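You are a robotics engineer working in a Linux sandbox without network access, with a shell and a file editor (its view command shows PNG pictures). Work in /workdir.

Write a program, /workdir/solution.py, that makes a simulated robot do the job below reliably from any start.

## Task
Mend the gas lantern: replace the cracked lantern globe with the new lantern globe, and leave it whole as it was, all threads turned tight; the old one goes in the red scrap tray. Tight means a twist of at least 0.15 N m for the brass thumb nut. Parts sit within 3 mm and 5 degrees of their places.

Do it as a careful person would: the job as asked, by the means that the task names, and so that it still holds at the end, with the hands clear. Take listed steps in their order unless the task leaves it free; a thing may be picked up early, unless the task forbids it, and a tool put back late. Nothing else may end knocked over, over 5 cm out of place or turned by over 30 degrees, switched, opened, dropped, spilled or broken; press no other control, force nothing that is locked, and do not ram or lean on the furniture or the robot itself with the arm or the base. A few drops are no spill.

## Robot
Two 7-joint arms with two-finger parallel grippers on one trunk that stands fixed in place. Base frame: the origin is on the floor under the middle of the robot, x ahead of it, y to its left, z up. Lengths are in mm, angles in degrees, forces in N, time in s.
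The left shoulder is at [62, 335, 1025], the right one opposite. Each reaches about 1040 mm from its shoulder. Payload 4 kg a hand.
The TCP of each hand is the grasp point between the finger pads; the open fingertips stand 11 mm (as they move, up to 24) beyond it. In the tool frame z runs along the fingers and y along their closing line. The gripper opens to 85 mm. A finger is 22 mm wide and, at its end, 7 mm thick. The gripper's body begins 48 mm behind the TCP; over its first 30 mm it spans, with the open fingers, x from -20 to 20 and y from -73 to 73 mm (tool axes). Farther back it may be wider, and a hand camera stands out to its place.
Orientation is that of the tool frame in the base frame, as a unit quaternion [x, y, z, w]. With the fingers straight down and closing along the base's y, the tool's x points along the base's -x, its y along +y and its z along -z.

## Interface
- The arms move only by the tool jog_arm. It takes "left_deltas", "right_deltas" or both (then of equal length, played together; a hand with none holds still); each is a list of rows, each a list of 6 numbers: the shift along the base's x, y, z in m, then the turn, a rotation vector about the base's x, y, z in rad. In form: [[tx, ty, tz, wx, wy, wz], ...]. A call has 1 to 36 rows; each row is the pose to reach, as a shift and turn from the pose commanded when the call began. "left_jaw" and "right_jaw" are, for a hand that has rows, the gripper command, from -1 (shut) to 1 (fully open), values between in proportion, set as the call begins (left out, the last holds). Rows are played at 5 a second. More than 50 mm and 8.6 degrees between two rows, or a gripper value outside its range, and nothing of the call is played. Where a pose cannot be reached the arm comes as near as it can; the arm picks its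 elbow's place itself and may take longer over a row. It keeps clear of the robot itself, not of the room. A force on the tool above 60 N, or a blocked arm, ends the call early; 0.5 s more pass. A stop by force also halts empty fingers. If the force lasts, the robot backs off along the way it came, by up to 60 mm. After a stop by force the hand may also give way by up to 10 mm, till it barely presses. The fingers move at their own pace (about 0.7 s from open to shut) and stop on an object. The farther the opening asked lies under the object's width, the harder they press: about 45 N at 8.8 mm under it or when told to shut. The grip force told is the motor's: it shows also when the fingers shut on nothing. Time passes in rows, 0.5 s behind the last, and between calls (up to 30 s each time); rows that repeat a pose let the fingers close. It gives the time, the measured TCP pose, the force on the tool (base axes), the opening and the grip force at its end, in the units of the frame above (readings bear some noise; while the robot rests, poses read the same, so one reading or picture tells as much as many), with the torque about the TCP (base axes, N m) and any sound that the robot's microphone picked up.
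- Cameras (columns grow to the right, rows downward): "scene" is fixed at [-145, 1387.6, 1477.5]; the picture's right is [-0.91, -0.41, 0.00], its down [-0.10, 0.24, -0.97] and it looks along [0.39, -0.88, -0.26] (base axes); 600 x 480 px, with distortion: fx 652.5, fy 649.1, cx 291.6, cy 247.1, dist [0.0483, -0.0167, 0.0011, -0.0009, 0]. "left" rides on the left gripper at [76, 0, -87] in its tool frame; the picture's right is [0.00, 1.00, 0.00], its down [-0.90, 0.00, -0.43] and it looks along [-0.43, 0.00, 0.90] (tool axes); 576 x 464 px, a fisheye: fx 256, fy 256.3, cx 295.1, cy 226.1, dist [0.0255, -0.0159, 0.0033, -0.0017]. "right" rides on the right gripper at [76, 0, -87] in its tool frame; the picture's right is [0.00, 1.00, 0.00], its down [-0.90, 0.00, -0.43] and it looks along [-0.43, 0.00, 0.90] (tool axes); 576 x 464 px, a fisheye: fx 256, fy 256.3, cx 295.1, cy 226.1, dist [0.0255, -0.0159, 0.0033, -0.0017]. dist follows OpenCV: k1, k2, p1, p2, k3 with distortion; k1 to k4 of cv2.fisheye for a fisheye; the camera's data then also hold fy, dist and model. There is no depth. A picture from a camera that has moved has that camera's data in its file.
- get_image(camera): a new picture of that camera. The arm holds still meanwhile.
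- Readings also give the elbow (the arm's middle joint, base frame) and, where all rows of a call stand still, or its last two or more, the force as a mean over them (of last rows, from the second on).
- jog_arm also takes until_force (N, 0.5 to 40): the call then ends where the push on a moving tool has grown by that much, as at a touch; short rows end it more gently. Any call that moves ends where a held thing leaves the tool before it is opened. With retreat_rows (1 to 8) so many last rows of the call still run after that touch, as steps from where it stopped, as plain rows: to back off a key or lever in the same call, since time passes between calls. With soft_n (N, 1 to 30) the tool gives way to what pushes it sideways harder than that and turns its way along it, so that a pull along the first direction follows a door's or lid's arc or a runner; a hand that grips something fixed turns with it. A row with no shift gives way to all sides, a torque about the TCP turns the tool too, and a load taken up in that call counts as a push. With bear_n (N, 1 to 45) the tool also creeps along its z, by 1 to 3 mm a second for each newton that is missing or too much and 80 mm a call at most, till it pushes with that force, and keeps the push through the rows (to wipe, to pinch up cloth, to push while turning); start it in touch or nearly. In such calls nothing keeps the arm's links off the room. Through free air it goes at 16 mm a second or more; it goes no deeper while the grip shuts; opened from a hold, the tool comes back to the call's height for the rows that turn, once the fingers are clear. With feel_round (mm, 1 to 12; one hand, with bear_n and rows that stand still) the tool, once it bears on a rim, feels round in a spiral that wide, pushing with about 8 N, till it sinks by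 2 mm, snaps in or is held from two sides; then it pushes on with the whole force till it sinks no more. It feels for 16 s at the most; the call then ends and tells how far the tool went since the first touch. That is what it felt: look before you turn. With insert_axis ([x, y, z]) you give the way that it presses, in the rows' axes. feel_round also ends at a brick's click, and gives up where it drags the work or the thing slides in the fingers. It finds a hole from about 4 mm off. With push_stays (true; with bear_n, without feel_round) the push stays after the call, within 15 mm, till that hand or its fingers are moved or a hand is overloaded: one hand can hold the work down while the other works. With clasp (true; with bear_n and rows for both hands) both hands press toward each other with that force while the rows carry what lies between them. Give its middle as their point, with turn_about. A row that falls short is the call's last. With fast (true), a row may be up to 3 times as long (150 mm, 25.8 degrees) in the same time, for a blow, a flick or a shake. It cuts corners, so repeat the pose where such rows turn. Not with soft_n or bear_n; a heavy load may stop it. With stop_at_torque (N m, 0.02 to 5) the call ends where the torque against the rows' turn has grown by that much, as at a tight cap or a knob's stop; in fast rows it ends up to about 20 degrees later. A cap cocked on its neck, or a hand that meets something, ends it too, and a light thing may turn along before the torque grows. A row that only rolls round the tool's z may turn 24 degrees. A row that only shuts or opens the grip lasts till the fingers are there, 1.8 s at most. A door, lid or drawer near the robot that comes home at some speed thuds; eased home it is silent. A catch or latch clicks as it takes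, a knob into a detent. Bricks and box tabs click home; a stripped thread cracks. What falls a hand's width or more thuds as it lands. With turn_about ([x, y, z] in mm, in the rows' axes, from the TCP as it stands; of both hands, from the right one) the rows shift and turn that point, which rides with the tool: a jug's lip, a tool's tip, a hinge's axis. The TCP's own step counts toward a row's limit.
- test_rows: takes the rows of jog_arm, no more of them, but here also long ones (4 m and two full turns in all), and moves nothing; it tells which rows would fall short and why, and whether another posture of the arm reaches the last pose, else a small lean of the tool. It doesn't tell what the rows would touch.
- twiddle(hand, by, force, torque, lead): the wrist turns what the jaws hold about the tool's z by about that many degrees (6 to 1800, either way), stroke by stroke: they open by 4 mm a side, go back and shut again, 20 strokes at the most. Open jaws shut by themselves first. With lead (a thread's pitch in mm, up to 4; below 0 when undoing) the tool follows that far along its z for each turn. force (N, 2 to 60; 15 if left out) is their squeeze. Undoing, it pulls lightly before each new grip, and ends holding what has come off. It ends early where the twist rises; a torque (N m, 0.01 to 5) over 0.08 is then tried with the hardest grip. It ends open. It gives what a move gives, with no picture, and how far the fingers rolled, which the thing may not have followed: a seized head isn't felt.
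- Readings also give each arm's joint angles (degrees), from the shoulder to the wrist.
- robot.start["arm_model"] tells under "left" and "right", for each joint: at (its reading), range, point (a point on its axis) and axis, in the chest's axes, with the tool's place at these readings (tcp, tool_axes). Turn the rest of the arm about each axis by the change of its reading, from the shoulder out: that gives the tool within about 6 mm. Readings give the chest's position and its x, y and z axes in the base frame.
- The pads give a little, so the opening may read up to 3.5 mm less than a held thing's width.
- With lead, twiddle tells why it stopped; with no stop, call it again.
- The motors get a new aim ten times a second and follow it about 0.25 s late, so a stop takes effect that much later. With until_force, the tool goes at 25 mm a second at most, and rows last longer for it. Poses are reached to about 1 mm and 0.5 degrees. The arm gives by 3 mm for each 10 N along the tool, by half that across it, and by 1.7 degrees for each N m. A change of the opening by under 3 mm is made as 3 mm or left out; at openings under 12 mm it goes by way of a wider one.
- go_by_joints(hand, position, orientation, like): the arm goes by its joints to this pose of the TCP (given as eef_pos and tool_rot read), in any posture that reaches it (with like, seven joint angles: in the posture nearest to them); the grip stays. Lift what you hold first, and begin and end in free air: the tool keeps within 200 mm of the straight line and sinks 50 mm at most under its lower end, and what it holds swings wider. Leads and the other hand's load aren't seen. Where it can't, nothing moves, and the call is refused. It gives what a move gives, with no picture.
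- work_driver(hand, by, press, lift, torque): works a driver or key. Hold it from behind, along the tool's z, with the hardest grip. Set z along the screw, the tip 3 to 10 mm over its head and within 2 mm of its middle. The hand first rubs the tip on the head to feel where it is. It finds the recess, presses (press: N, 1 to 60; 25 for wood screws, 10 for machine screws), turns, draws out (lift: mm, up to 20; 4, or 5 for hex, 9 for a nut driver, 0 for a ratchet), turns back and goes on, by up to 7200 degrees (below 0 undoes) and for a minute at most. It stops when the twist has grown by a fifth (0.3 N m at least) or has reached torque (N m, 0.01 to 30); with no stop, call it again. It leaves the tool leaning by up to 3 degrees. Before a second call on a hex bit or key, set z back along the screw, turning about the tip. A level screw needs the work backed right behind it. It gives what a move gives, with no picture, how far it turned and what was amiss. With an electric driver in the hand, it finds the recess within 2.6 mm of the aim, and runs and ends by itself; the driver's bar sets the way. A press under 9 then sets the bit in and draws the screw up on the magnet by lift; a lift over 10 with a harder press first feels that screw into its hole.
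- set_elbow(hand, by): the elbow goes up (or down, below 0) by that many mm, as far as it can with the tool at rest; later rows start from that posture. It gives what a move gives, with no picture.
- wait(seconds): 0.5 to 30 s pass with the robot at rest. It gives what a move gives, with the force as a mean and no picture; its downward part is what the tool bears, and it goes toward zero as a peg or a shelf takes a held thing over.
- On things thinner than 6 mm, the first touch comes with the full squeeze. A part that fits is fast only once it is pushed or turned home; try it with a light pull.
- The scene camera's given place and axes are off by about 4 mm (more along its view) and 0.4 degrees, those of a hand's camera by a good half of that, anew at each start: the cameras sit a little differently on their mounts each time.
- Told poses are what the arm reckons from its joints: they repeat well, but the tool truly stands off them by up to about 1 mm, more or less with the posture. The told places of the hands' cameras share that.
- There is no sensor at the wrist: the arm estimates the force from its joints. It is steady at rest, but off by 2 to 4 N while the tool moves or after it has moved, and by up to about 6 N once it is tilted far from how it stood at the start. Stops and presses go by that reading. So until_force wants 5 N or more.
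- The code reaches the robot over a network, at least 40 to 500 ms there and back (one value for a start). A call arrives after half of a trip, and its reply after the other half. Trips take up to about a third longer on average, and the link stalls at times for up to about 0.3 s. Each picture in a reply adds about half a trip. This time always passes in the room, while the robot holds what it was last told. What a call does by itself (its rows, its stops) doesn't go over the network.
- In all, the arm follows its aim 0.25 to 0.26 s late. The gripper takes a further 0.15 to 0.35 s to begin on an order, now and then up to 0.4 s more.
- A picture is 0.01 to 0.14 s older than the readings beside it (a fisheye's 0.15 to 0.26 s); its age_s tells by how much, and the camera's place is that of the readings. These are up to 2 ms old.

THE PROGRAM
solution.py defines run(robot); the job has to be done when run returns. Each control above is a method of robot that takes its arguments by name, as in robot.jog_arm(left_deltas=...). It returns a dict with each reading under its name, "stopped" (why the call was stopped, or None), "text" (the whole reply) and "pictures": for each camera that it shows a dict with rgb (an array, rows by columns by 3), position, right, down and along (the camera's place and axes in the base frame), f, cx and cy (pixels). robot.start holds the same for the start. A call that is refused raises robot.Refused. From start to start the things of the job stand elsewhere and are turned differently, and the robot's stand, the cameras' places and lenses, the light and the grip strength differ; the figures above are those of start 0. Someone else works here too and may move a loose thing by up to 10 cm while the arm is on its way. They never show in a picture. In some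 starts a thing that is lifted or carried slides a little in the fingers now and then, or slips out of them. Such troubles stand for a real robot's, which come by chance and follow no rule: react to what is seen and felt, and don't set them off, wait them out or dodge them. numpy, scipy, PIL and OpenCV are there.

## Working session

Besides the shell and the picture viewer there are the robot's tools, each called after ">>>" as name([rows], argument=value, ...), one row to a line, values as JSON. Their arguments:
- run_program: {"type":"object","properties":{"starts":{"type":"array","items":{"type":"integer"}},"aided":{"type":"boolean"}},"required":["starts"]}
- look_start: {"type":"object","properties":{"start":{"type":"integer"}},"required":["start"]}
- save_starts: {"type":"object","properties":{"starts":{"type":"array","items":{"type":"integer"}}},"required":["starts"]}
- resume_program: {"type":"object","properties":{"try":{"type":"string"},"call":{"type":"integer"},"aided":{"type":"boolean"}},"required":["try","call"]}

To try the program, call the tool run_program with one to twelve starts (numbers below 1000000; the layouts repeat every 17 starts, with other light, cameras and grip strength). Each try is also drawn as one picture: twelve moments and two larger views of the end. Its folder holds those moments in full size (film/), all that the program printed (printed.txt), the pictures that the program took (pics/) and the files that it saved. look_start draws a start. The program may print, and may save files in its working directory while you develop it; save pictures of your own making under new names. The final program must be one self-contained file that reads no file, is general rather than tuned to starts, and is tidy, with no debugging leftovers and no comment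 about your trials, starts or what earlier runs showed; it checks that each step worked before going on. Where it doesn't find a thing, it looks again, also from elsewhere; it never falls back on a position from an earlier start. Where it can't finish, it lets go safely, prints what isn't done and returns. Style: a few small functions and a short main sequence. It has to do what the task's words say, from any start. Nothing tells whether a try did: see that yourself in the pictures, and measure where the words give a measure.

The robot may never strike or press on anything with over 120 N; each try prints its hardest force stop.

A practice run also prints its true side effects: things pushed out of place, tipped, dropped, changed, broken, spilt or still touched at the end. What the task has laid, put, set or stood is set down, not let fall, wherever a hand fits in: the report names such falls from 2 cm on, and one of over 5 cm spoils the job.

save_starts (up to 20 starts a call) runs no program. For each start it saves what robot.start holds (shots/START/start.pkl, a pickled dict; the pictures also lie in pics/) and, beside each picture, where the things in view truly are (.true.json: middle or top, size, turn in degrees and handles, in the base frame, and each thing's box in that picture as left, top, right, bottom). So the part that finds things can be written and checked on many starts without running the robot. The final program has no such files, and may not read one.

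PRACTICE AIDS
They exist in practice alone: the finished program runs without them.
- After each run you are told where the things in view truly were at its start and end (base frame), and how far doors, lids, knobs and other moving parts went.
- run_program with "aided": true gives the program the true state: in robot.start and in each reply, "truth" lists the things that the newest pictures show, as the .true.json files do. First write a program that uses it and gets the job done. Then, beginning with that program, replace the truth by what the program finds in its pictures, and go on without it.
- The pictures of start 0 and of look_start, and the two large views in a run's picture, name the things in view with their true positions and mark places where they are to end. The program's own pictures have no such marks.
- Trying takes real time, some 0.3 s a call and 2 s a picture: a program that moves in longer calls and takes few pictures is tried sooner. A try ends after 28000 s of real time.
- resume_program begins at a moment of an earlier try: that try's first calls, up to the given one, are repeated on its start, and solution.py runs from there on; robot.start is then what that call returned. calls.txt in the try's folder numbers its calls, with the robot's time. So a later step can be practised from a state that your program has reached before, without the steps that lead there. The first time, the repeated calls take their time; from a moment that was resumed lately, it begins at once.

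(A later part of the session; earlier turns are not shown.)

```bash
cd /workdir && sed -n 1,420p solution.py
```

```text
"""Mend the gas lantern: swap its cracked globe for the new one.

The right hand does the work and finds things with its camera; the left hand
steadies the lantern while the nut is turned.  Lengths are in mm, angles in
degrees.  The place of a thing is the middle of its underside.
"""
from dataclasses import dataclass, field, replace

import cv2
import numpy as np
from scipy.spatial.transform import Rotation


class Mishap(Exception):
    """A step did not go as it should and has to be tried again."""


@dataclass(frozen=True)
class Part:
    name: str
    outline: tuple = field(compare=False)       # its rims as seen from above: (height, radius)
    seat: float                 # its height over the bench when it is laid on the lantern
    grip: float                 # the TCP's height over its underside when it is held
    width: float                # the opening when it is held
    spot: float                 # how far beside the lantern it waits
    thread: float = 0           # how far it screws down from its seat
    lean: float = 0             # the hand leans to stay off the lantern's rod
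    yellow: tuple = (-9, 9)     # bounds of log G/B on its top
    distinct: float = .7        # the score that tells it from the lantern's own rims
    play: tuple = (5, 5, 12)    # how far it can shift in the fingers

    @property
    def radius(self):
        return max(radius for _, radius in self.outline)

    @property
    def height(self):
        return self.outline[0][0]

    @property
    def jaw(self):
        return self.width + 20


NUT = Part('nut', ((16, 3.25), (16, 13.6)), 204, 27, 27, 210, thread=6, yellow=(.15, 1), play=(0, 0, 12))
HOOD = Part('hood', ((24, 3.25), (24, 15), (0, 44.4)), 174, 37, 29, 115, yellow=(-.25, .15))
NEW_GLOBE = Part('new globe', ((68, 29), (68, 26), (0, 26)), 112, 48, 57.5, 310,
                 lean=30, distinct=.92, play=(5, 5, 40))
OLD_GLOBE = replace(NEW_GLOBE, name='cracked globe', lean=35)
UPTURNED_HOOD = replace(HOOD, outline=((24, 44.4), (11, 3.25)))
COLLAR = ((16, 8),)                         # the rim that shows on an upturned nut

ROD, TIGHT_NUT, WAIST = 209, 198, 116       # heights over the bench
CANISTER, WAIST_WIDTH = 108, 70             # diameters
ROD_TIP = ((ROD, 1.7), (ROD, 3.3))
LANTERN_TOPS = (ROD_TIP + ((118, 35.2), (112, 30)),     # bare, with a globe on, with the hood on
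                ((ROD, 3.3), (180, 29), (180, 26), (112, 26)),
                ROD_TIP + ((198, 15), (174, 44.4)))
PITCH, STROKE, TIGHT = 1, 300, .25          # mm a turn, degrees a stroke, N m
TUG = 4                                     # a lift that frees a loose nut from the start of its thread
TRAY_SIDE, TRAY_RIM, TRAY_FLOOR = 130, 22, 4
PURPLE, RED = .25 - .45j, .66 + 0j
NOMINAL_BENCH = 860                         # its true height is measured by touch

SHUT_TIPS = 24.3                            # shut fingertips stand this far beyond the TCP
CAMERA = np.array([76., 0, -87])            # in the tool frame
STANDBY = np.array([330., 380, 1200])
HOLD_HEADING, HOLD_LEAN = 125, -66
TIPPING_SPOT = 175                          # this far beside the lantern the hand has room to lean
BESIDE = np.array([-10., -220, 0])          # from the lantern to the right hand's part of the bench
DETOURS = np.array([[0, -320, 0], [-20, -220, 0], [0, -110, 0], [-70, 0, 0], [0, 110, 0], [0, 220, 0]])
BERTH, HEADROOM = 112, 22                   # a carried part's way round the lantern's axis, and over things
SURE = .72                                  # an outline with this score is really there
TRIES = 6


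# ---------------------------------------------------------------- geometry

def up(height):
    return np.array([0., 0., height])


def apart(a, b):
    """Level distance."""
    return np.linalg.norm((a - b)[..., :2], axis=-1)


def bearing(vector):
    return np.degrees(np.arctan2(vector[1], vector[0]))


def attitude(heading, lean):
    """Fingers down and the camera toward heading, then the fingers tipped that way by lean."""
    return Rotation.from_euler('xyz', [180, -lean, heading], degrees=True)


def circle(height, radius, count=32):
    angles = np.linspace(0, 2 * np.pi, count + 1)
    return np.c_[radius * np.cos(angles), radius * np.sin(angles), np.full(count + 1, height)]


def lattice(span, step):
    """Points that fill a box of these half sizes, as an array over x, y and z."""
    axes = [np.arange(-(half // step), half // step + 1) * step for half in span]
    return np.stack(np.meshgrid(*axes, indexing='ij'), -1)


def footprint(heading, lean):
    """Level offsets from the TCP that the gripper's body, the camera and the wrist cover."""
    blocks = (((20, 80, 0), up(-55)), ((30, 30, 0), CAMERA), ((40, 40, 0), up(-150)))
    bulk = np.vstack([middle + lattice(span, 10).reshape(-1, 3) for span, middle in blocks])
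    return attitude(heading, lean).apply(bulk) * [1, 1, 0]


# ------------------------------------------------------------------ vision

def pixels(picture, points):
    """Where points show in a fisheye picture, as column + 1j * row."""
    axes = np.array([picture['right'], picture['down'], picture['along']])
    x, y, z = np.moveaxis((points - picture['position']) @ axes.T, -1, 0)
    off_axis = np.hypot(x, y) + 1e-9
    angle = np.arctan2(off_axis, z)
    scale = angle * np.polyval([*picture['dist'][::-1], 1], angle ** 2) / off_axis
    return picture['cx'] + picture['f'] * scale * x + 1j * (picture['cy'] + picture['fy'] * scale * y)


def sample(image, at):
    return cv2.remap(image, at.real.astype(np.float32), at.imag.astype(np.float32), cv2.INTER_LINEAR)


def tints(picture, points):
    """Colours at a grid of points, whatever the brightness: log R/G + 1j * log G/B."""
    red, green, blue = cv2.split(np.log(sample(picture['rgb'], pixels(picture, points)) + 15.))
    return red - green + 1j * (green - blue)


def edges(picture):
    """Strength and doubled direction of the edges, evened out for local contrast."""
    red, green, blue = cv2.split(np.log(picture['rgb'].astype(np.float32) + 15))
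    layers = np.dstack([(red + 2 * green + blue) / 4, blue - red, 2 * (green - red)])
    layers = cv2.GaussianBlur(layers, (0, 0), .7)
    slope = (cv2.Scharr(layers, -1, 1, 0) + 1j * cv2.Scharr(layers, -1, 0, 1)) / 32
    contrast = cv2.GaussianBlur((abs(slope) ** 2).sum(2), (0, 0), 2.5) + .012 ** 2
    grain = (slope ** 2).sum(2) / contrast
    grain /= np.sqrt(abs(grain) + 1e-9)
    return np.dstack([grain.real, grain.imag]).astype(np.float32)


def rim_scores(picture, grain, rim, places):
    """How well the picture's edges run along a rim put at each of the places."""
    at = pixels(picture, places[:, None] + circle(*rim, 32 if rim[1] > 5 else 16))
    tangent = np.exp(2j * np.angle(np.gradient(at, axis=1)))
    edge = sample(grain, at)
    return -(edge[..., 0] * tangent.real + edge[..., 1] * tangent.imag).mean(1)


def anywhere(places):
    return True


def fit(picture, outline, guess, span, allowed=anywhere):
    """The allowed place within span of guess where an outline fits best, and its score."""
    grain = edges(picture)
    step = np.linalg.norm(guess + up(outline[0][0]) - picture['position']) / picture['f']
    for _ in range(3):
        places = guess + lattice(span, step).reshape(-1, 3)
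        scores = np.hstack([allowed(some) * np.mean([rim_scores(picture, grain, rim, some) for rim in outline], 0)
                            for some in np.array_split(places, len(places) // 20000 + 1)])
        guess = places[scores.argmax()]
        span, step = np.sign(span) * step * 1.5, step / 3
    return guess, scores.max()


def best_of(picture, outlines, guess, reach):
    """Which of some outlines fits best on the level of guess, with its place and score."""
    fits = [(outline, *fit(picture, outline, guess, (reach, reach, 0))) for outline in outlines]
    return max(fits, key=lambda found: found[2])


def sight(picture, part, guess, span, allowed=anywhere, sure=SURE):
    """The part's place within span of guess, or None if it is not to be seen there."""
    place, score = fit(picture, part.outline, guess, span, allowed)
    yellow = np.median(tints(picture, place + circle(part.height, 9)[None]).imag)
    return place if score > sure and part.yellow[0] < yellow < part.yellow[1] else None


def cluttered(picture, points):
    """For each row of points, the share that shows lantern or leaflet rather than bench or tray."""
    tint = tints(picture, points)
    return np.mean((tint.real < .12) | (tint.imag < -.15), axis=1)


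def patches(plan, mask):
    """Each patch of a mask over a grid of points: its middle, its sides and the bearing of the shorter."""
    step = plan[1, 0, 0] - plan[0, 0, 0]
    mask = cv2.medianBlur(mask.astype(np.uint8), 5)
    for border in cv2.findContours(mask, cv2.RETR_EXTERNAL, cv2.CHAIN_APPROX_SIMPLE)[0]:
        (column, row), sides, angle = cv2.minAreaRect(border)
        yield plan[0, 0] + [step * row, step * column, 0], step * np.sort(sides), 90 * (sides[0] < sides[1]) - angle


def best_patch(picture, tint, size, guess):
    """The patch of a colour, on the level of guess, that is nearest in size: its middle and its misfit."""
    plan = guess + lattice((260, 360, 0), 2)[:, :, 0]
    mask = abs(tints(picture, plan) - tint) < .17
    found = [(middle, abs(sides - size).max()) for middle, sides, _ in patches(plan, mask)]
    return min(found, key=lambda candidate: candidate[1], default=(guess, size))


def brass(picture, bench):
    """The nut on the bench under the camera, however it lies: its place and, if on its side, its axis."""
    plan = np.array([*picture['position'][:2], bench + 13]) + lattice((130, 150, 0), 1)[:, :, 0]
    tint = tints(picture, plan)
    wood = np.median(tint.imag[tint.real >= np.median(tint.real)])
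    for middle, (short, long), axis in patches(plan, tint.imag > wood + .11):
        top = tints(picture, middle + circle(0, 6)[None])
        yellow = np.median(top.real) < .24 and np.median(top.imag) > wood + .15
        if yellow and short > 12 and 23 < long < 35 and cluttered(picture, middle + circle(-13, 24)[None]) < .6:
            return middle - up(13), axis if short < .8 * long else None


def bare_bench(picture, middle):
    """A grid of points round middle, and how much bare wood surrounds each."""
    plan = middle + lattice((120, 190, 0), 2)[:, :, 0]
    tint = tints(picture, plan)
    shade = np.log(sample(picture['rgb'], pixels(picture, plan))[..., 1] + 15.)
    wood = np.median(tint.real) + 1j * np.median(tint.imag)
    bare = (abs(tint - wood) < .1) & (abs(shade - np.median(shade)) < .3)
    bare = np.pad(cv2.medianBlur(bare.astype(np.uint8), 21), 1)
    return plan, 2 * cv2.distanceTransform(bare, cv2.DIST_L2, 5)[1:-1, 1:-1]


# -------------------------------------------------------------------- arms

class Arm:
    def __init__(self, robot, name):
        self.robot, self.name = robot, name
        self.side = 1 if name == 'left' else -1
        self.shoulder = np.array([62., 335 * self.side, 1025])
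        self.load = self.lost = None
        self.read(robot.start)

    def read(self, reply):
        """Take in the readings.  The heading is counted on through whole turns of the wrist."""
        self.position = np.array(reply[f'{self.name}_eef_pos'], float)
        self.rotation = Rotation.from_quat(reply[f'{self.name}_tool_rot'])
        self.width = reply[f'{self.name}_width']
        ahead, across, along = self.rotation.as_matrix().T
        rough = self.outward(self.position) - self.side * reply[f'{self.name}_joint angles'][6]
        self.heading = rough + (bearing(across) + 90 - rough + 180) % 360 - 180
        self.lean = np.degrees(np.arctan2(ahead[2], -along[2]))

    def outward(self, place):
        """The heading with the wrist in the middle of its range."""
        return bearing(place - self.shoulder)

    def move(self, shift=np.zeros(3), heading=None, lean=None, jaw=None, step=35, turn=7.5, **stops):
        """Turn the tool and take it through one or more shifts; tell whether the move was stopped."""
        now = np.array([self.heading, self.lean])
        change = np.array([now[0] if heading is None else heading, now[1] if lean is None else lean]) - now
        if np.linalg.norm(change) > 36 * turn:
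            self.move(shift / 2, *(now + change / 2), jaw=jaw, step=step)
            return self.move(shift / 2, heading, lean, step=step)
        origin = attitude(*now) if lean is None else self.rotation
        way = np.vstack([np.zeros(3), shift])
        marks = np.r_[0, np.linalg.norm(np.diff(way, axis=0), axis=1).cumsum()]
        count = min(36, 1 + int(max(marks[-1] / step, np.linalg.norm(change) / turn)))
        rows, last = [], np.zeros(3)
        for share in np.arange(1, count + 1) / count:
            short = (attitude(*(now + share * change)) * origin.inv()).as_rotvec()
            long = short * (1 - 2 * np.pi / max(np.linalg.norm(short), 1e-9))
            last = min(short, long, key=lambda vector: np.linalg.norm(vector - last))
            rows.append([*(np.interp(share * marks[-1], marks, axis) / 1000 for axis in way.T), *last])
        orders = {f'{self.name}_deltas': rows, **stops}
        if jaw is not None:
            orders[f'{self.name}_jaw'] = min(1, jaw / 42.5 - 1)
            self.load = None
        reply = self.robot.jog_arm(**orders)
        self.read(reply)
        if self.load and (self.width < self.load.width - 8 or 'left the tool' in reply['text']):
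            self.lost, self.load = self.load, None
            raise Mishap(f'the {self.lost.name} slipped out')
        if reply['stopped'] and not stops:
            raise Mishap(f'the {self.name} arm was stopped')
        return bool(reply['stopped'])

    def go(self, position, heading=None, lean=None, **options):
        return self.move(position - self.position, heading, lean, **options)

    def feel(self, position):
        """Creep toward a position; tell whether something is in the way.  A single stop may be mere friction."""
        return all(self.go(position, step=3, until_force=6) for _ in range(2))

    def grasp(self, part):
        self.move(jaw=0)
        if abs(self.width - part.width) > 5:
            raise Mishap(f'the fingers missed the {part.name}')


# ----------------------------------------------------------------- the job

class Mender:
    def __init__(self, robot):
        self.robot = robot
        self.left, self.right = Arm(robot, 'left'), Arm(robot, 'right')
        self.picture = robot.start['pictures']['right']
        self.camera_error = np.zeros(3)
        self.in_hand = np.zeros(3)      # the held part's place in the tool frame
        self.places = {}                # where each part was last known to be
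        self.blocked = []               # places on the bench that would not take a part
        ahead = np.array([self.right.position[0] + 200, 0, NOMINAL_BENCH])
        self.lantern = best_patch(self.picture, PURPLE, CANISTER, ahead + up(50))[0] - up(50)
        self.tray = best_patch(robot.start['pictures']['left'], RED, TRAY_SIDE, self.lantern)[0]

    def attempt(self, step, *arguments):
        """Do a step, starting over with an empty hand when it goes wrong."""
        self.right.lost = None
        for _ in range(TRIES):
            try:
                self.let_go()
                self.recover()
                step(*arguments)
                return True
            except (Mishap, self.robot.Refused) as mishap:
                print(f'Mishap: {mishap}.')
        return False

    # Looking

    def overhead(self, place):
        """The TCP's position over a place at which the hand and its load clear the lantern."""
        hang = -self.right.rotation.apply(self.in_hand)[2] if self.right.load else 0
        return np.array([*place[:2], self.lantern[2] + ROD + max(hang, 37) + HEADROOM])

    def rise(self):
        """Lift the hand clear, righting it if it is tipped back: the wrist cannot hold that high up."""
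        arm = self.right
        if arm.position[2] < self.overhead(arm.position)[2] - 3:
            arm.go(self.overhead(arm.position), lean=0 if arm.lean < -10 else None)

    def snap(self):
        picture = self.robot.get_image(camera='right')['pictures']['right']
        position = picture['position'] + self.right.rotation.apply(self.camera_error)
        self.picture = {**picture, 'position': position}
        return self.picture

    def look(self, place):
        """A picture from straight above a place."""
        arm = self.right
        lean = arm.load.lean if arm.load else 30 * (apart(place, arm.shoulder) > 640)
        camera = attitude(arm.outward(place), lean).apply(CAMERA)
        self.rise()
        arm.go(self.overhead(place - camera), arm.outward(place), lean, jaw=None if arm.load else 85)
        return self.snap()

    def views(self, place):
        """Pictures of a place, first from above it and then from elsewhere."""
        others = sorted(self.lantern + DETOURS, key=lambda other: apart(other, place))
        return (self.look(spot) for spot in [place, *others])

    def on_lantern(self, place):
        return place[2] > self.lantern[2] + WAIST / 2

    def others_on_bench(self, part):
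        return {other: place for other, place in self.places.items()
                if other != part and not self.on_lantern(place)}

    def find_lantern(self):
        for picture in self.views(self.lantern):
            for reach in (12, 120):
                _, place, score = best_of(picture, LANTERN_TOPS, self.lantern, reach)
                if score > SURE:
                    if apart(place, picture['position']) > 12:
                        picture = self.look(place)
                    self.lantern = fit(picture, ROD_TIP, place, (4, 4, 0))[0]
                    return self.lantern
        raise Mishap('the lantern was not found')

    def find_tray(self):
        for picture in self.views(self.tray):
            rim = np.array([*self.tray[:2], self.lantern[2] + TRAY_RIM])
            middle, misfit = best_patch(picture, RED, TRAY_SIDE, rim)
            if misfit < 25:
                self.tray = middle - up(TRAY_RIM - TRAY_FLOOR)
                return self.tray
        raise Mishap('the tray was not found')

    def sight_on_bench(self, part):
        """The part's place on the bench in the last picture, or None.  It may have fallen over a smaller part."""
        def allowed(places):
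            free = [apart(places, place) > other.radius
                    for other, place in self.others_on_bench(part).items() if other.radius >= part.radius]
            around = places[:, None] + circle(0, part.radius + 8, 8)
            return np.all([*free, cluttered(self.picture, around) < .6], axis=0)

        below = np.array([*self.picture['position'][:2], self.lantern[2]])
        return sight(self.picture, part, below, (130, 150, 0), allowed)

    def seek_on_bench(self, part):
        for _ in self.views(self.places[part]):
            place = self.sight_on_bench(part)
            if place is not None and apart(place, self.picture['position']) > 40:
                place = sight(self.look(place), part, place, (8, 8, 0))
            if place is not None:
                return place

    def seek_on_lantern(self, part):
        seat = self.find_lantern() + up(part.seat - part.thread / 2)
        return sight(self.picture, part, seat, (5, 5, part.thread), sure=part.distinct)

    def find(self, part):
        """Look for a part, first where it was last known to be."""
        searches = (self.seek_on_lantern, self.seek_on_bench)
        for seek in searches if self.on_lantern(self.places[part]) else reversed(searches):
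            place = seek(part)
            if place is not None:
                self.places[part] = place
                return place
        raise Mishap(f'the {part.name} was not found')
```

```bash
cd /workdir && sed -n 420,830p solution.py
```

```text
    def felt_bench(self):
        """The bench's height, as a touch on the top of the tight nut gives it."""
        arm, reach = self.right, TIGHT_NUT + NUT.height + SHUT_TIPS
        arm.go(self.overhead(self.find_lantern()), jaw=0)
        if not arm.feel(self.lantern + up(reach - 15)):
            raise Mishap('the nut was not felt')
        height = arm.position[2] - reach
        self.rise()
        return height

    def calibrate(self):
        """Work out how the camera sits on the hand from views of the nut from all sides."""
        arm, nut = self.right, self.lantern + up(TIGHT_NUT)
        terms, seen = [], []
        for turn, back in ((70, 1), (0, 1), (-70, 1), (-150, 0), (-50, 0), (50, 0), (150, 0)):
            heading = arm.outward(nut) + turn
            camera = attitude(heading, 0).apply(CAMERA) * [1, 1, 0]
            arm.go(nut + up(50) - back * camera, heading, 0, jaw=NUT.jaw)
            place = sight(self.snap(), NUT, nut, (10, 10, 0))
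            if place is None:
                raise Mishap('the nut was lost from sight')
            ray = place + up(NUT.height) - self.picture['position']
            along_ray = np.c_[np.eye(2), -ray[:2] / ray[2]]
            terms.append(np.c_[np.eye(2), -along_ray @ arm.rotation.as_matrix()])
            seen.append(place[:2])
        solution, misfit = np.linalg.lstsq(np.vstack(terms), np.hstack(seen), rcond=None)[:2]
        if misfit[0] > 10:
            raise Mishap('the views of the nut disagree')
        self.camera_error += solution[2:]

    def survey(self):
        """Learn where everything is before anything is taken apart."""
        self.stand_off()
        self.lantern[2] = self.felt_bench()
        self.calibrate()
        self.places = {part: self.lantern + up(part.seat) for part in (NUT, HOOD, OLD_GLOBE)}
        self.places[NEW_GLOBE] = self.lantern + BESIDE
        self.find(NEW_GLOBE)
        self.find_tray()

    # The left hand

    def steady(self):
        """Take hold of the lantern by the gallery under its globe."""
        self.stand_off()
        forward = attitude(HOLD_HEADING, HOLD_LEAN).apply([0, 0, 1])
        for gap, height, lean in ((200, 60, -50), (60, 0, HOLD_LEAN), (60, 0, HOLD_LEAN), (3, 0, HOLD_LEAN)):
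            position = self.find_lantern() + up(WAIST + height) - gap * forward
            self.left.go(position, HOLD_HEADING, lean, step=max(15, gap / 5))
        self.left.move(jaw=0)
        if abs(self.left.width - WAIST_WIDTH) > 5:
            raise Mishap('the left hand missed the lantern')

    def stand_off(self):
        """Take the left hand off the lantern and out of the way."""
        arm = self.left
        arm.move(jaw=85)
        if apart(arm.position, self.lantern) < 100:
            back = arm.rotation.apply([0, 0, -1])
            arm.move(60 * back, step=20)
            arm.move(140 * back + up(60), HOLD_HEADING, -50)
        arm.go(STANDBY, HOLD_HEADING, -20)

    # Taking and putting

    def held_place(self):
        return self.right.position + self.right.rotation.apply(self.in_hand)

    def tcp_for(self, place):
        """The TCP's position that has the held part at a place."""
        return place - self.right.rotation.apply(self.in_hand)

    def gauge(self, part, play):
        """See how the part sits in the fingers; tell whether it sits upright."""
        arm = self.right
        place, _ = fit(self.snap(), part.outline, self.held_place(), play)
        place, score = fit(self.picture, part.outline, place, (3, 3, 0))
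        self.in_hand = arm.rotation.inv().apply(place - arm.position)
        return score > SURE

    def route(self, part, start, goal):
        """Places from above start to above goal that keep a part just clear of all it passes."""
        way = np.linspace(start, goal, 60)
        ends = [apart(end, self.lantern) - 1 for end in (start, goal) if not self.on_lantern(end)]
        rod = ROD + max(part.play[2] + 3 - HEADROOM, 0)     # cleared even by a part that slides to the fingertips
        things = [(self.lantern, min([BERTH + part.lean, *ends]), rod), (self.tray, TRAY_SIDE, TRAY_RIM)]
        for other, place in self.others_on_bench(part).items():
            things.append((place, other.radius + part.radius + 45, other.height))
        tops = [height * (apart(way, place) < reach) for place, reach, height in things]
        way[:, 2] = self.lantern[2] + np.max(tops, axis=0) + HEADROOM
        return way

    def heading_for(self, part, start, goal):
        """The heading that keeps the hand's bulk best off the lantern and the leaflet along a route."""
        way, easiest = self.route(part, start, goal), self.right.outward((start + goal) / 2)
        turns = np.arange(-4, 5) * 15 if part.lean else np.arange(-9, 10) * 15
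        shadows = np.array([footprint(easiest + turn, part.lean) for turn in turns]) + up(self.lantern[2])
        trouble = np.zeros(len(turns))
        for x, y, _ in way[way[:, 2] < self.lantern[2] + ROD]:
            below = shadows + [x, y, 0]
            close = np.mean(apart(below, self.lantern) < 85, axis=1)
            trouble = np.maximum(trouble, close + cluttered(self.picture, below))
        return easiest + turns[np.argmin(trouble + abs(turns) / 5000)]

    def reach_for(self, part, goal):
        """Find a part and shut the fingers on it, in a way that suits its goal."""
        arm, place = self.right, self.find(part)
        arm.go(self.overhead(place), self.heading_for(part, place, goal), part.lean, jaw=part.jaw)
        arm.go(place + up(part.grip + 40))
        closer = sight(self.snap(), part, place, (12, 12, 0), sure=.6)
        if closer is None:
            raise Mishap(f'the {part.name} is no longer where it was')
        if not self.on_lantern(place):
            place = closer
        arm.go(place + up(part.grip + 40))
        arm.feel(place + up(part.grip))
        raised = arm.position[2] - part.grip - place[2]     # it may lie on something
        if raised > 14:
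            raise Mishap(f'the way to the {part.name} is blocked')
        arm.grasp(part)
        self.in_hand = arm.rotation.inv().apply(place + up(raised) - arm.position)

    def take(self, part, goal):
        """Lift a part a little from wherever it is."""
        arm = self.right
        self.reach_for(part, goal)
        self.gauge(part, (6, 6, 0))
        arm.load, gripped_at = part, arm.position
        arm.move(up(TUG), step=2)
        if arm.feel(gripped_at + up(HEADROOM)):
            arm.go(gripped_at)
            arm.load = None
            raise Mishap(f'the {part.name} is stuck')

    def bring(self, part, goal):
        """Carry a part to above a goal, low over the bench so that it cannot fall far."""
        arm = self.right
        if arm.load:
            arm.move(heading=self.heading_for(part, self.held_place(), goal))
        else:
            self.take(part, goal)
        way = self.tcp_for(self.route(part, self.held_place(), goal))
        arm.go(way[0], step=10)
        arm.go(way)
        self.places[part] = goal

    def lower(self, place):
        """Let the held part down on a place; tell how far off that level it came to rest."""
        touched = self.right.feel(self.tcp_for(place - up(10)))
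        return abs(self.held_place()[2] - place[2]) if touched else np.inf

    def set_down(self, part, place):
        """Stand a part on a place.  If it touches early at one place after another, it has slid in the fingers."""
        self.bring(part, place)
        self.gauge(part, part.play)
        if self.lower(place) > 14 + 15 * len(self.blocked):
            self.blocked.append(place)
            raise Mishap(f'the {part.name} found no room to stand')
        self.right.move(jaw=part.jaw)
        self.rise()

    def free_spot(self, part, distance):
        """The free place for a part that is nearest to a point at this distance beside the lantern."""
        middle = self.lantern + BESIDE
        plan, room = bare_bench(self.look(middle), middle)
        margins = [room - part.radius - 12, apart(plan, self.lantern) - BERTH, 0 * room]
        margins += [apart(plan, place) - 70 for place in self.blocked]
        for other, place in self.others_on_bench(part).items():
            seen = self.sight_on_bench(other) if apart(place, middle) < 200 else None
            self.places[other] = place if seen is None else seen
            margins.append(apart(plan, self.places[other]) - max(part.radius + other.radius + 25, 85))
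        merit = np.min(margins, axis=0) - apart(plan, self.lantern - [0, distance, 0]) / 10
        return plan.reshape(-1, 3)[merit.argmax()]

    def park(self, part):
        self.set_down(part, self.free_spot(part, part.spot))

    def scrap(self, part):
        self.set_down(part, self.find_tray())
        if apart(self.find(part), self.find_tray()) > TRAY_SIDE / 2:
            raise Mishap(f'the {part.name} is not in the tray')

    def seat(self, part):
        """Put a part on the lantern, feeling round a little if it does not go down."""
        arm, lift = self.right, up(ROD + 12 - part.seat)
        place = self.find_lantern() + up(part.seat)
        self.bring(part, place)
        for nudge in np.vstack([np.zeros((2, 3)), circle(0, 1.4, 6)[1:]]):
            arm.go(self.tcp_for(place + lift))
            if not self.gauge(part, part.play):
                raise Mishap(f'the {part.name} sits askew in the fingers')
            arm.go(self.tcp_for(place + nudge + lift))
            if self.lower(place + nudge) < 3:
                break
        else:
            raise Mishap(f'the {part.name} does not go down on its seat')
        arm.move(jaw=part.jaw)
        if apart(self.find(part), self.lantern) > 3:
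            raise Mishap(f'the {part.name} is off its seat')

    def let_go(self):
        """Empty the right hand, setting down what it still holds, and lift it clear."""
        arm = self.right
        if arm.load:
            self.park(arm.load)
        elif arm.width > 5 and arm.position[2] < self.overhead(arm.position)[2] - 3:
            arm.move(jaw=arm.width + 20)
        self.rise()

    # Fallen parts

    def spot_nut(self):
        """Find the nut by its colour and see from straight above how it lies."""
        for picture in self.views(self.places[NUT]):
            found = brass(picture, self.lantern[2])
            if found and apart(found[0], picture['position']) > 15:
                found = brass(self.look(found[0]), self.lantern[2])
            if found:
                self.places[NUT] = found[0]
                return found
        raise Mishap('the nut was not found')

    def nut_upright(self, place):
        self.right.go(place + up(70))
        place = sight(self.snap(), NUT, place, (12, 12, 0))
        return place is not None and fit(self.picture, COLLAR, place, (2, 2, 0))[1] < .3

    def touch_down(self, place, heading, lean, jaw):
        """Bring the fingertips down at a place on the bench, as far as they go."""
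        arm = self.right
        self.in_hand = np.array([-lean / 7, 0, SHUT_TIPS])
        arm.go(self.overhead(place), heading, max(lean, 0), jaw=jaw)
        arm.go(place + up(130), heading, lean, step=10)
        arm.feel(self.tcp_for(place + up(5)))

    def drag(self, place, shift, heading, lean):
        """Draw a thing over the bench under the shut fingertips."""
        self.touch_down(place, heading, lean, 0)
        self.right.move(np.outer([0, 1], shift) - up(3), step=3)

    def shift_nut(self, place, goal, before, after):
        """Move the nut with the fingertips, while the hand goes from one heading and lean to another."""
        arm = self.right
        self.touch_down(place, *before, NUT.jaw)
        arm.move(jaw=0)
        if arm.width < 10:
            raise Mishap('the fingers missed the nut')
        way = self.tcp_for(self.route(NUT, place, goal) + up(5))
        arm.go(way[0], step=10)
        arm.go(way)
        arm.go(goal + up(55), *after)
        self.lower(goal)
        arm.move(jaw=NUT.jaw)
        self.places[NUT] = goal

    def stand_up_nut(self):
        """Draw a fallen nut out of any corner, and tip it by quarter turns till it stands upright."""
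        goal, ring = self.free_spot(NUT, TIPPING_SPOT), circle(0, 31)[1:]
        aslant = self.right.outward(goal) - 60
        for _ in range(10):
            place, axis = self.spot_nut()
            crowding = cluttered(self.picture, place + ring[:, None]) @ ring
            slanted = self.heading_for(replace(NUT, lean=32), place, goal), 32
            if np.linalg.norm(crowding) > 120:
                self.drag(place, -30 * crowding / np.linalg.norm(crowding), *slanted)
            elif apart(place, goal) > 25:
                self.shift_nut(place, goal, slanted, slanted)
            elif axis is not None:
                self.shift_nut(place, goal, (aslant + (axis - aslant + 90) % 180 - 90, 0), (aslant, 45))
            elif self.nut_upright(place):
                return
            else:
                self.shift_nut(place, goal, (aslant, -34), (aslant, 45))
        raise Mishap('the nut does not stand upright')

    def roll_hood(self, place):
        """Grip the upturned hood across the edge of its rim, turn it over and lay it where it was."""
        arm, aslant = self.right, self.right.outward(place) - 60
        ahead, along = attitude(aslant, 0).apply([1, 0, 0]), attitude(aslant, 60).apply([0, 0, 1])
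        grip = place + up(HOOD.height - 1) - 13 * ahead - 11 * along
        arm.go(self.overhead(grip - 50 * along), aslant, 30, jaw=85)
        arm.go(grip - 50 * along, aslant, 60)
        arm.feel(grip)
        arm.move(jaw=0)
        if arm.width < 60:
            raise Mishap('the fingers missed the hood')
        arm.move(up(120), step=10)
        arm.go(place - 40 * ahead + up(150), aslant, 0)
        arm.move(heading=aslant + 180, turn=15)
        arm.move(lean=-60)
        arm.feel(arm.position - up(100))
        arm.move(jaw=85)
        arm.move(-30 * along, step=5)

    def stand_up_hood(self):
        """Turn the hood over if it lies on its back, first drawing it away from the lantern if need be."""
        goal, outlines = self.lantern + [-40, -190, 0], (HOOD.outline, UPTURNED_HOOD.outline)
        for _ in range(4):
            place = self.seek_on_bench(UPTURNED_HOOD)
            if place is None or best_of(self.picture, outlines, place, 8)[0] == HOOD.outline:
                return
            self.places[HOOD] = place
            if 0 < self.lantern[1] - place[1] < 170:
                self.drag(place, goal - place, self.heading_for(HOOD, place, goal), 0)
            else:
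                self.roll_hood(place)
        raise Mishap('the hood does not stand upright')

    def recover(self):
        """After a slip, stand the part up again if it has tumbled onto the bench."""
        stand_up = {NUT: self.stand_up_nut, HOOD: self.stand_up_hood}.get(self.right.lost)
        if stand_up:
            self.stand_off()
            if self.seek_on_lantern(self.right.lost) is None:
                stand_up()
        self.right.lost = None

    # The nut

    def regrip_nut(self, turn):
        """Grip the nut anew, with the wrist this far from the middle of its range."""
        arm = self.right
        arm.move(jaw=NUT.width + 11)
        arm.move(heading=arm.outward(arm.position) + turn, turn=23)
        arm.grasp(NUT)

    def unscrew(self):
        """Turn the nut till a light pull finds it free, and leave it resting on the rod."""
        arm = self.right
        for _ in range(14):
            self.regrip_nut(-STROKE / 2)
            arm.move(up(PITCH * STROKE / 360), arm.heading + STROKE, turn=12)
            height = arm.position[2]
            arm.move(up(TUG), step=2)
            free = arm.position[2] > height + TUG * .6
            arm.move(up(-TUG))
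            if free:
                return
        raise Mishap('the nut does not come off')

    def tighten(self):
        """Run the nut down the rod and turn it till it stands firm against the torque."""
        arm = self.right
        for _ in range(6):
            self.regrip_nut(STROKE / 2)
            arm.move(up(-3))
            if arm.move(up(-PITCH * STROKE / 360), arm.heading - STROKE, turn=23, stop_at_torque=.4):
                break
            arm.move(up(3))
        for _ in range(6):
            reply = self.robot.twiddle(hand='right', by=720, force=15, torque=TIGHT, lead=PITCH)
            arm.read(reply)
            if 'torque asked for' in reply['text'] and abs(reply['fingers rolled']) < 10:
                return
        raise Mishap('the nut does not get tight')

    def nut_on_rod(self):
        self.stand_off()
        return self.on_lantern(self.find(NUT))

    def take_off_nut(self):
        if self.nut_on_rod():
            self.steady()
            self.reach_for(NUT, self.lantern + up(NUT.seat))
            self.unscrew()
            self.let_go()
        self.park(NUT)
        self.stand_off()

    def screw_on_nut(self):
        if not self.nut_on_rod():
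            self.seat(NUT)
        self.steady()
        self.reach_for(NUT, self.lantern + up(NUT.seat))
        self.tighten()
        self.let_go()
        if abs(self.felt_bench() - self.lantern[2]) > 2:
            raise Mishap('the nut is not as far down as it was')

    def withdraw(self):
        self.stand_off()
        self.right.go(self.lantern + [-160, -100, 320], 0, 0)


def run(robot):
    mender = Mender(robot)
    steps = (
        ('find the things', mender.survey),
        ('make room beside the lantern', mender.park, NEW_GLOBE),
        ('take off the nut', mender.take_off_nut),
        ('take off the hood', mender.park, HOOD),
        ('put the cracked globe in the tray', mender.scrap, OLD_GLOBE),
        ('fit the new globe', mender.seat, NEW_GLOBE),
        ('put the hood back', mender.seat, HOOD),
        ('screw the nut tight', mender.screw_on_nut),
    )
    for number, (_, *step) in enumerate(steps):
        if not mender.attempt(*step):
            print('Not done:', '; '.join(name for name, *_ in steps[number:]))
            break
    if not mender.attempt(mender.withdraw):
        print('Not done: take the hands clear')
```

```bash
cd /workdir && cat dev/t_brass.py && echo ------- && cat dev/wrap.py && echo ------- && cat dev/exp15.py && echo ------- && cat dev/exp13.py && ls runs | tail -40
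```

```text
import sys,glob,json; sys.path.insert(0,'dev')
from prog import *
np.set_printoptions(suppress=True,precision=2)
def pics(d):
    for n,f in enumerate(sorted(glob.glob(d+'/pics/*_right.png'))[1:],1):
        j=json.load(open(f[:-4]+'.json')); pic={k:np.array(v) if isinstance(v,list) else v for k,v in j.items()}; pic['rgb']=cv2.imread(f)[...,::-1].copy()
        if 'f' not in pic: pic['f']=pic['fx']
        yield n,pic
def explain(picture,bench=859.5,short_min=8):
    plan = np.array([*picture['position'][:2], bench + 13]) + lattice((130, 150, 0), 1)[:, :, 0]
    tint = tints(picture, plan); wood = np.median(tint.imag[tint.real >= np.median(tint.real)]); out=[]
    for middle,(short,long),axis in patches(plan,tint.imag>wood+.11):
        if short<short_min: continue
        top=tints(picture,middle+circle(0,6)[None])
        out.append((middle[:2].round(),round(short),round(long),'re %.2f dim %.2f clut %.2f'%(np.median(top.real),np.median(top.imag)-wood,cluttered(picture,middle+circle(-13,24)[None])[0])))
    return round(float(wood),2),out
if __name__=='__main__':
    for n,pic in pics('runs/062_start6019'):
        if n in (61,65,66,67,68,70): print(n,explain(pic))
-------


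# ---- development wrapper
import pickle, time as _time
np.set_printoptions(suppress=True, precision=1)
_LOG = open('log.txt', 'w'); _say = print; _T = {}; _S = dict(t=0, n=0, step='', m=None, low=[])
_H = {'nut': 8, 'hood': 12, 'new globe': 34, 'cracked globe': 34}
_N = {'nut': 'brass thumb nut', 'hood': 'lantern hood', 'new globe': 'new lantern globe', 'cracked globe': 'cracked lantern globe'}
def _log(*a): _say(*a, file=_LOG, flush=True)
def print(*a): _say(f"[{_S['t']:.0f} {_S['step']}]", *a); _log('####', *a)
def _true(name):
    t = _T.get(_N[name])
    return '' if t is None else (np.array(t['centre']) - up(_H[name]), t['tilt'], round(_S['t'] - t['at']))
class _Proxy:
    def __init__(s, r): s.r = r; s.start = r.start; s.Refused = r.Refused; s.calls = 0; s.note(r.start)
    def note(s, rep):
        _S['t'] = rep.get('time_s', _S['t'])
        if 'right_eef_pos' in rep: s.last = rep
        for t in rep.get('truth') or []:
            if 'centre' in t: _T[t['name']] = dict(t, at=_S['t'])
    def __getattr__(s, name):
        def call(**kw):
            s.calls += 1
            rep = getattr(s.r, name)(**kw); s.note(rep)
            if name == 'get_image':
                _S['n'] += 1; p = rep['pictures'][kw['camera']]
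                pickle.dump(dict(pic={k: v for k, v in p.items() if k != 'rgb'}, truth=dict(_T), err=_S['m'].camera_error if _S['m'] else 0,
                                 read={k: v for k, v in s.last.items() if k not in ('pictures', 'truth')}), open(f"q{_S['n']:03d}.pkl", 'wb'))
                cv2.imwrite(f"q{_S['n']:03d}.png", p['rgb'][..., ::-1]); _log(f"  pic {_S['n']} call {s.calls}")
                return rep
            h = 'left' if 'left_deltas' in kw or kw.get('hand') == 'left' else 'right'
            m = Rotation.from_quat(rep[h + '_tool_rot']).as_matrix().T
            extra = [l for l in rep['text'].split('\n') if not l.startswith(('time_s', 'left_', 'right_', 'chest', 'right joints', 'left joints', 'taken', 'stops so far'))]
            _log(f"c{s.calls} {rep['time_s']} {h[0]}", np.array(rep[h + '_eef_pos']), f"h{(bearing(m[1]) + 270) % 360 - 180:.0f} l{np.degrees(np.arctan2(m[0][2], -m[2][2])):.0f}",
                 'w', rep[h + '_width'], 'F', np.array(rep[h + '_wrist_force']), 'j', np.round(rep[h + '_joint angles']).astype(int),
                 {k: v for k, v in kw.items() if 'deltas' not in k and 'jaw' not in k} or '', 'STOP' if rep['stopped'] else '',
                 ' | '.join(e for e in extra if 'changed by as much' not in e)[:200])
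            return rep
        return call
_fit, _sight, _run, _attempt, _init = fit, sight, run, Mender.attempt, Mender.__init__
def fit(picture, outline, *a):
    place, score = _fit(picture, outline, *a); _S['score'] = score
    if outline in LANTERN_TOPS or outline == ROD_TIP:
        g = _T.get('purple gas lantern')
        _log('    top', LANTERN_TOPS.index(outline) if outline != ROD_TIP else 'tip', place, f'{score:.2f}', '' if not g or outline != ROD_TIP else ('err', (place - g['centre'])[:2], g['tilt']))
    return place, score
def sight(picture, part, *a, **k):
    place = _sight(picture, part, *a, **k); t = _true(part.name)
    _log('    sight', part.name, a[1], place, f"{_S['score']:.2f}", '' if not t else f'true {t[0]} tilt {t[1]} age {t[2]}' if place is None else f'err {place - t[0]} tilt {t[1]} age {t[2]}')
    if place is not None: _S['low'].append((round(_S['score'] - k.get('sure', SURE), 2), part.name, _S['n']))
    return place
def attempt(s, step, *a):
    _S['step'] = step.__name__ + ' ' + ' '.join(getattr(x, 'name', None) or x.__name__ for x in a); _log('==', _S['step'])
    def logged(*a):
        try: step(*a)
        except Mishap as m:
            if 'slipped' in str(m): print('TCP', s.right.position - s.lantern)
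            raise
    return _attempt(s, logged, *a)
_gauge = Mender.gauge
def gauge(s, part, play):
    a = s.right.rotation.apply(s.in_hand); ok = _gauge(s, part, play); d = s.right.rotation.apply(s.in_hand) - a; _log('    gauge', part.name, d, ok)
    if np.linalg.norm(d) > 4: print('SLIDE', d)
    return ok
Mender.gauge = gauge
def init(s, r): _init(s, r); _S['m'] = s
_lower = Mender.lower
def lower(s, place):
    name = s.right.load.name if s.right.load else 'loose nut'; r = _lower(s, place); _log('    lower', name, place - s.lantern, f'{r:.1f} signed {s.right.position[2] - s.tcp_for(place)[2]:.1f}')
    if r > 3 and s.on_lantern(place): print('MISS', round(r, 1))
    return r
Mender.attempt, Mender.__init__, Mender.lower = attempt, init, lower
def run(robot):
    p = _Proxy(robot); _run(p); m = _S['m']
    print('cam', m.camera_error, 'bench', round(m.lantern[2], 1), 'pics', _S['n'], 'margins', [(float(a), b, c) for a, b, c in sorted(_S['low'])[:2]], 'cpu', round(_time.process_time()))
-------

def run(robot):
    p = _Proxy(robot); m = Mender.__new__(Mender); _S['m'] = m
    m.robot = p; m.left, m.right = Arm(p, 'left'), Arm(p, 'right'); m.camera_error = np.zeros(3); m.in_hand = np.zeros(3); m.blocked = []
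    m.lantern = np.array([508.,52,859.5]); m.tray = np.array([532.,266,864])
    m.places = {NUT: np.array([507.,-157,859.5]), HOOD: np.array([506.,-72,859.5]), NEW_GLOBE: np.array([508.,-259,859.5]), OLD_GLOBE: np.array([529.,268,864])}
    for step in ((m.seat, NEW_GLOBE), (m.seat, HOOD), (m.screw_on_nut,), (m.withdraw,)):
        print(m.attempt(*step))
-------

def run(robot):
    p = _Proxy(robot); m = Mender.__new__(Mender); _S['m'] = m
    m.robot = p; m.left, m.right = Arm(p, 'left'), Arm(p, 'right'); m.camera_error = np.array([-0.8,1.5,1.3]); m.in_hand = np.zeros(3); m.blocked = []
    m.lantern = np.array([555.,0,859.5]); m.tray = np.array([534.,160,864])
    m.places = {NUT: np.array([555.,-212,859.5]), HOOD: np.array([582.,-244,859.5]), NEW_GLOBE: m.lantern + up(112), OLD_GLOBE: np.array([528.,155,864])}
    arm = m.right; m.rise(); first = [True]
    def seat_hood():
        if first[0]:
            first[0] = False; arm.lost = HOOD; raise Mishap('fallen')
        m.seat(HOOD)
    for step in ((seat_hood,), (m.screw_on_nut,), (m.withdraw,)):
        print(m.attempt(*step))
054_start4015
054_start4016
054_start4017
054_start5101
054_start5203
054_start5305
054_start5407
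054_start5509
054_start5611
054_start5713
055_start5713
056_start5713
057_start32
058_start32
059_start32
060_start6001
060_start6002
060_start6003
060_start6004
060_start6005
060_start6006
060_start6007
060_start6008
060_start6009
060_start6010
060_start6011
060_start6012
061_start6002
062_start6013
062_start6014
062_start6015
062_start6016
062_start6017
062_start6018
062_start6019
062_start6020
062_start6021
062_start6022
062_start6023
062_start6024
```

```bash
cd /workdir && d=$(ls -d runs/062*6019*) && echo $d && ls $d && cat $d/printed.txt && sed -n 255,330p $d/calls.txt | cut -c1-200
```

```text
runs/062_start6019
calls.txt
film
film.png
pics
printed.txt
solution.py
Mishap: the fingers missed the nut.
Mishap: the nut slipped out.
Mishap: the nut was not found.
Mishap: the nut was not found.
Mishap: the nut was not found.
Mishap: the nut was not found.
Not done: screw the nut tight
255 493.1 s jog_arm
256 495.0 s jog_arm
257 495.2 s get_image
258 496.2 s jog_arm
259 499.8 s jog_arm
260 501.5 s jog_arm
261 503.7 s jog_arm
262 504.6 s jog_arm
263 505.5 s jog_arm
264 508.8 s jog_arm
265 509.1 s get_image
266 510.8 s jog_arm
267 511.0 s get_image
268 512.6 s jog_arm
269 513.0 s get_image
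270 514.8 s jog_arm
271 515.0 s get_image
272 518.9 s jog_arm
273 520.8 s jog_arm
274 521.0 s get_image
275 522.1 s jog_arm
276 525.6 s jog_arm
277 527.6 s jog_arm
278 527.8 s get_image
279 529.3 s jog_arm
280 531.2 s jog_arm
281 532.1 s jog_arm
282 533.8 s jog_arm
283 535.1 s jog_arm
284 536.0 s jog_arm
285 536.9 s jog_arm
286 540.7 s jog_arm
287 540.9 s get_image
288 543.2 s jog_arm
289 543.4 s get_image
290 545.1 s jog_arm
291 545.6 s get_image
292 546.8 s jog_arm
293 547.0 s get_image
294 548.4 s jog_arm
295 548.6 s get_image
296 550.8 s jog_arm
297 551.0 s get_image
298 553.7 s jog_arm
299 553.9 s get_image
300 557.5 s jog_arm
301 557.7 s get_image
302 559.3 s jog_arm
303 559.5 s get_image
304 560.5 s jog_arm
305 561.5 s jog_arm
306 563.8 s jog_arm
307 564.0 s get_image
308 566.2 s jog_arm
309 566.4 s get_image
310 568.1 s jog_arm
311 568.3 s get_image
312 569.5 s jog_arm
313 569.7 s get_image
314 571.1 s jog_arm
315 571.4 s get_image
316 573.4 s jog_arm
317 573.6 s get_image
318 576.5 s jog_arm
319 576.7 s get_image
320 580.2 s jog_arm
321 580.5 s get_image
322 582.3 s jog_arm
323 582.5 s get_image
324 583.6 s jog_arm
325 584.5 s jog_arm
326 586.8 s jog_arm
327 587.0 s get_image
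328 589.3 s jog_arm
329 589.5 s get_image
330 592.0 s jog_arm
```

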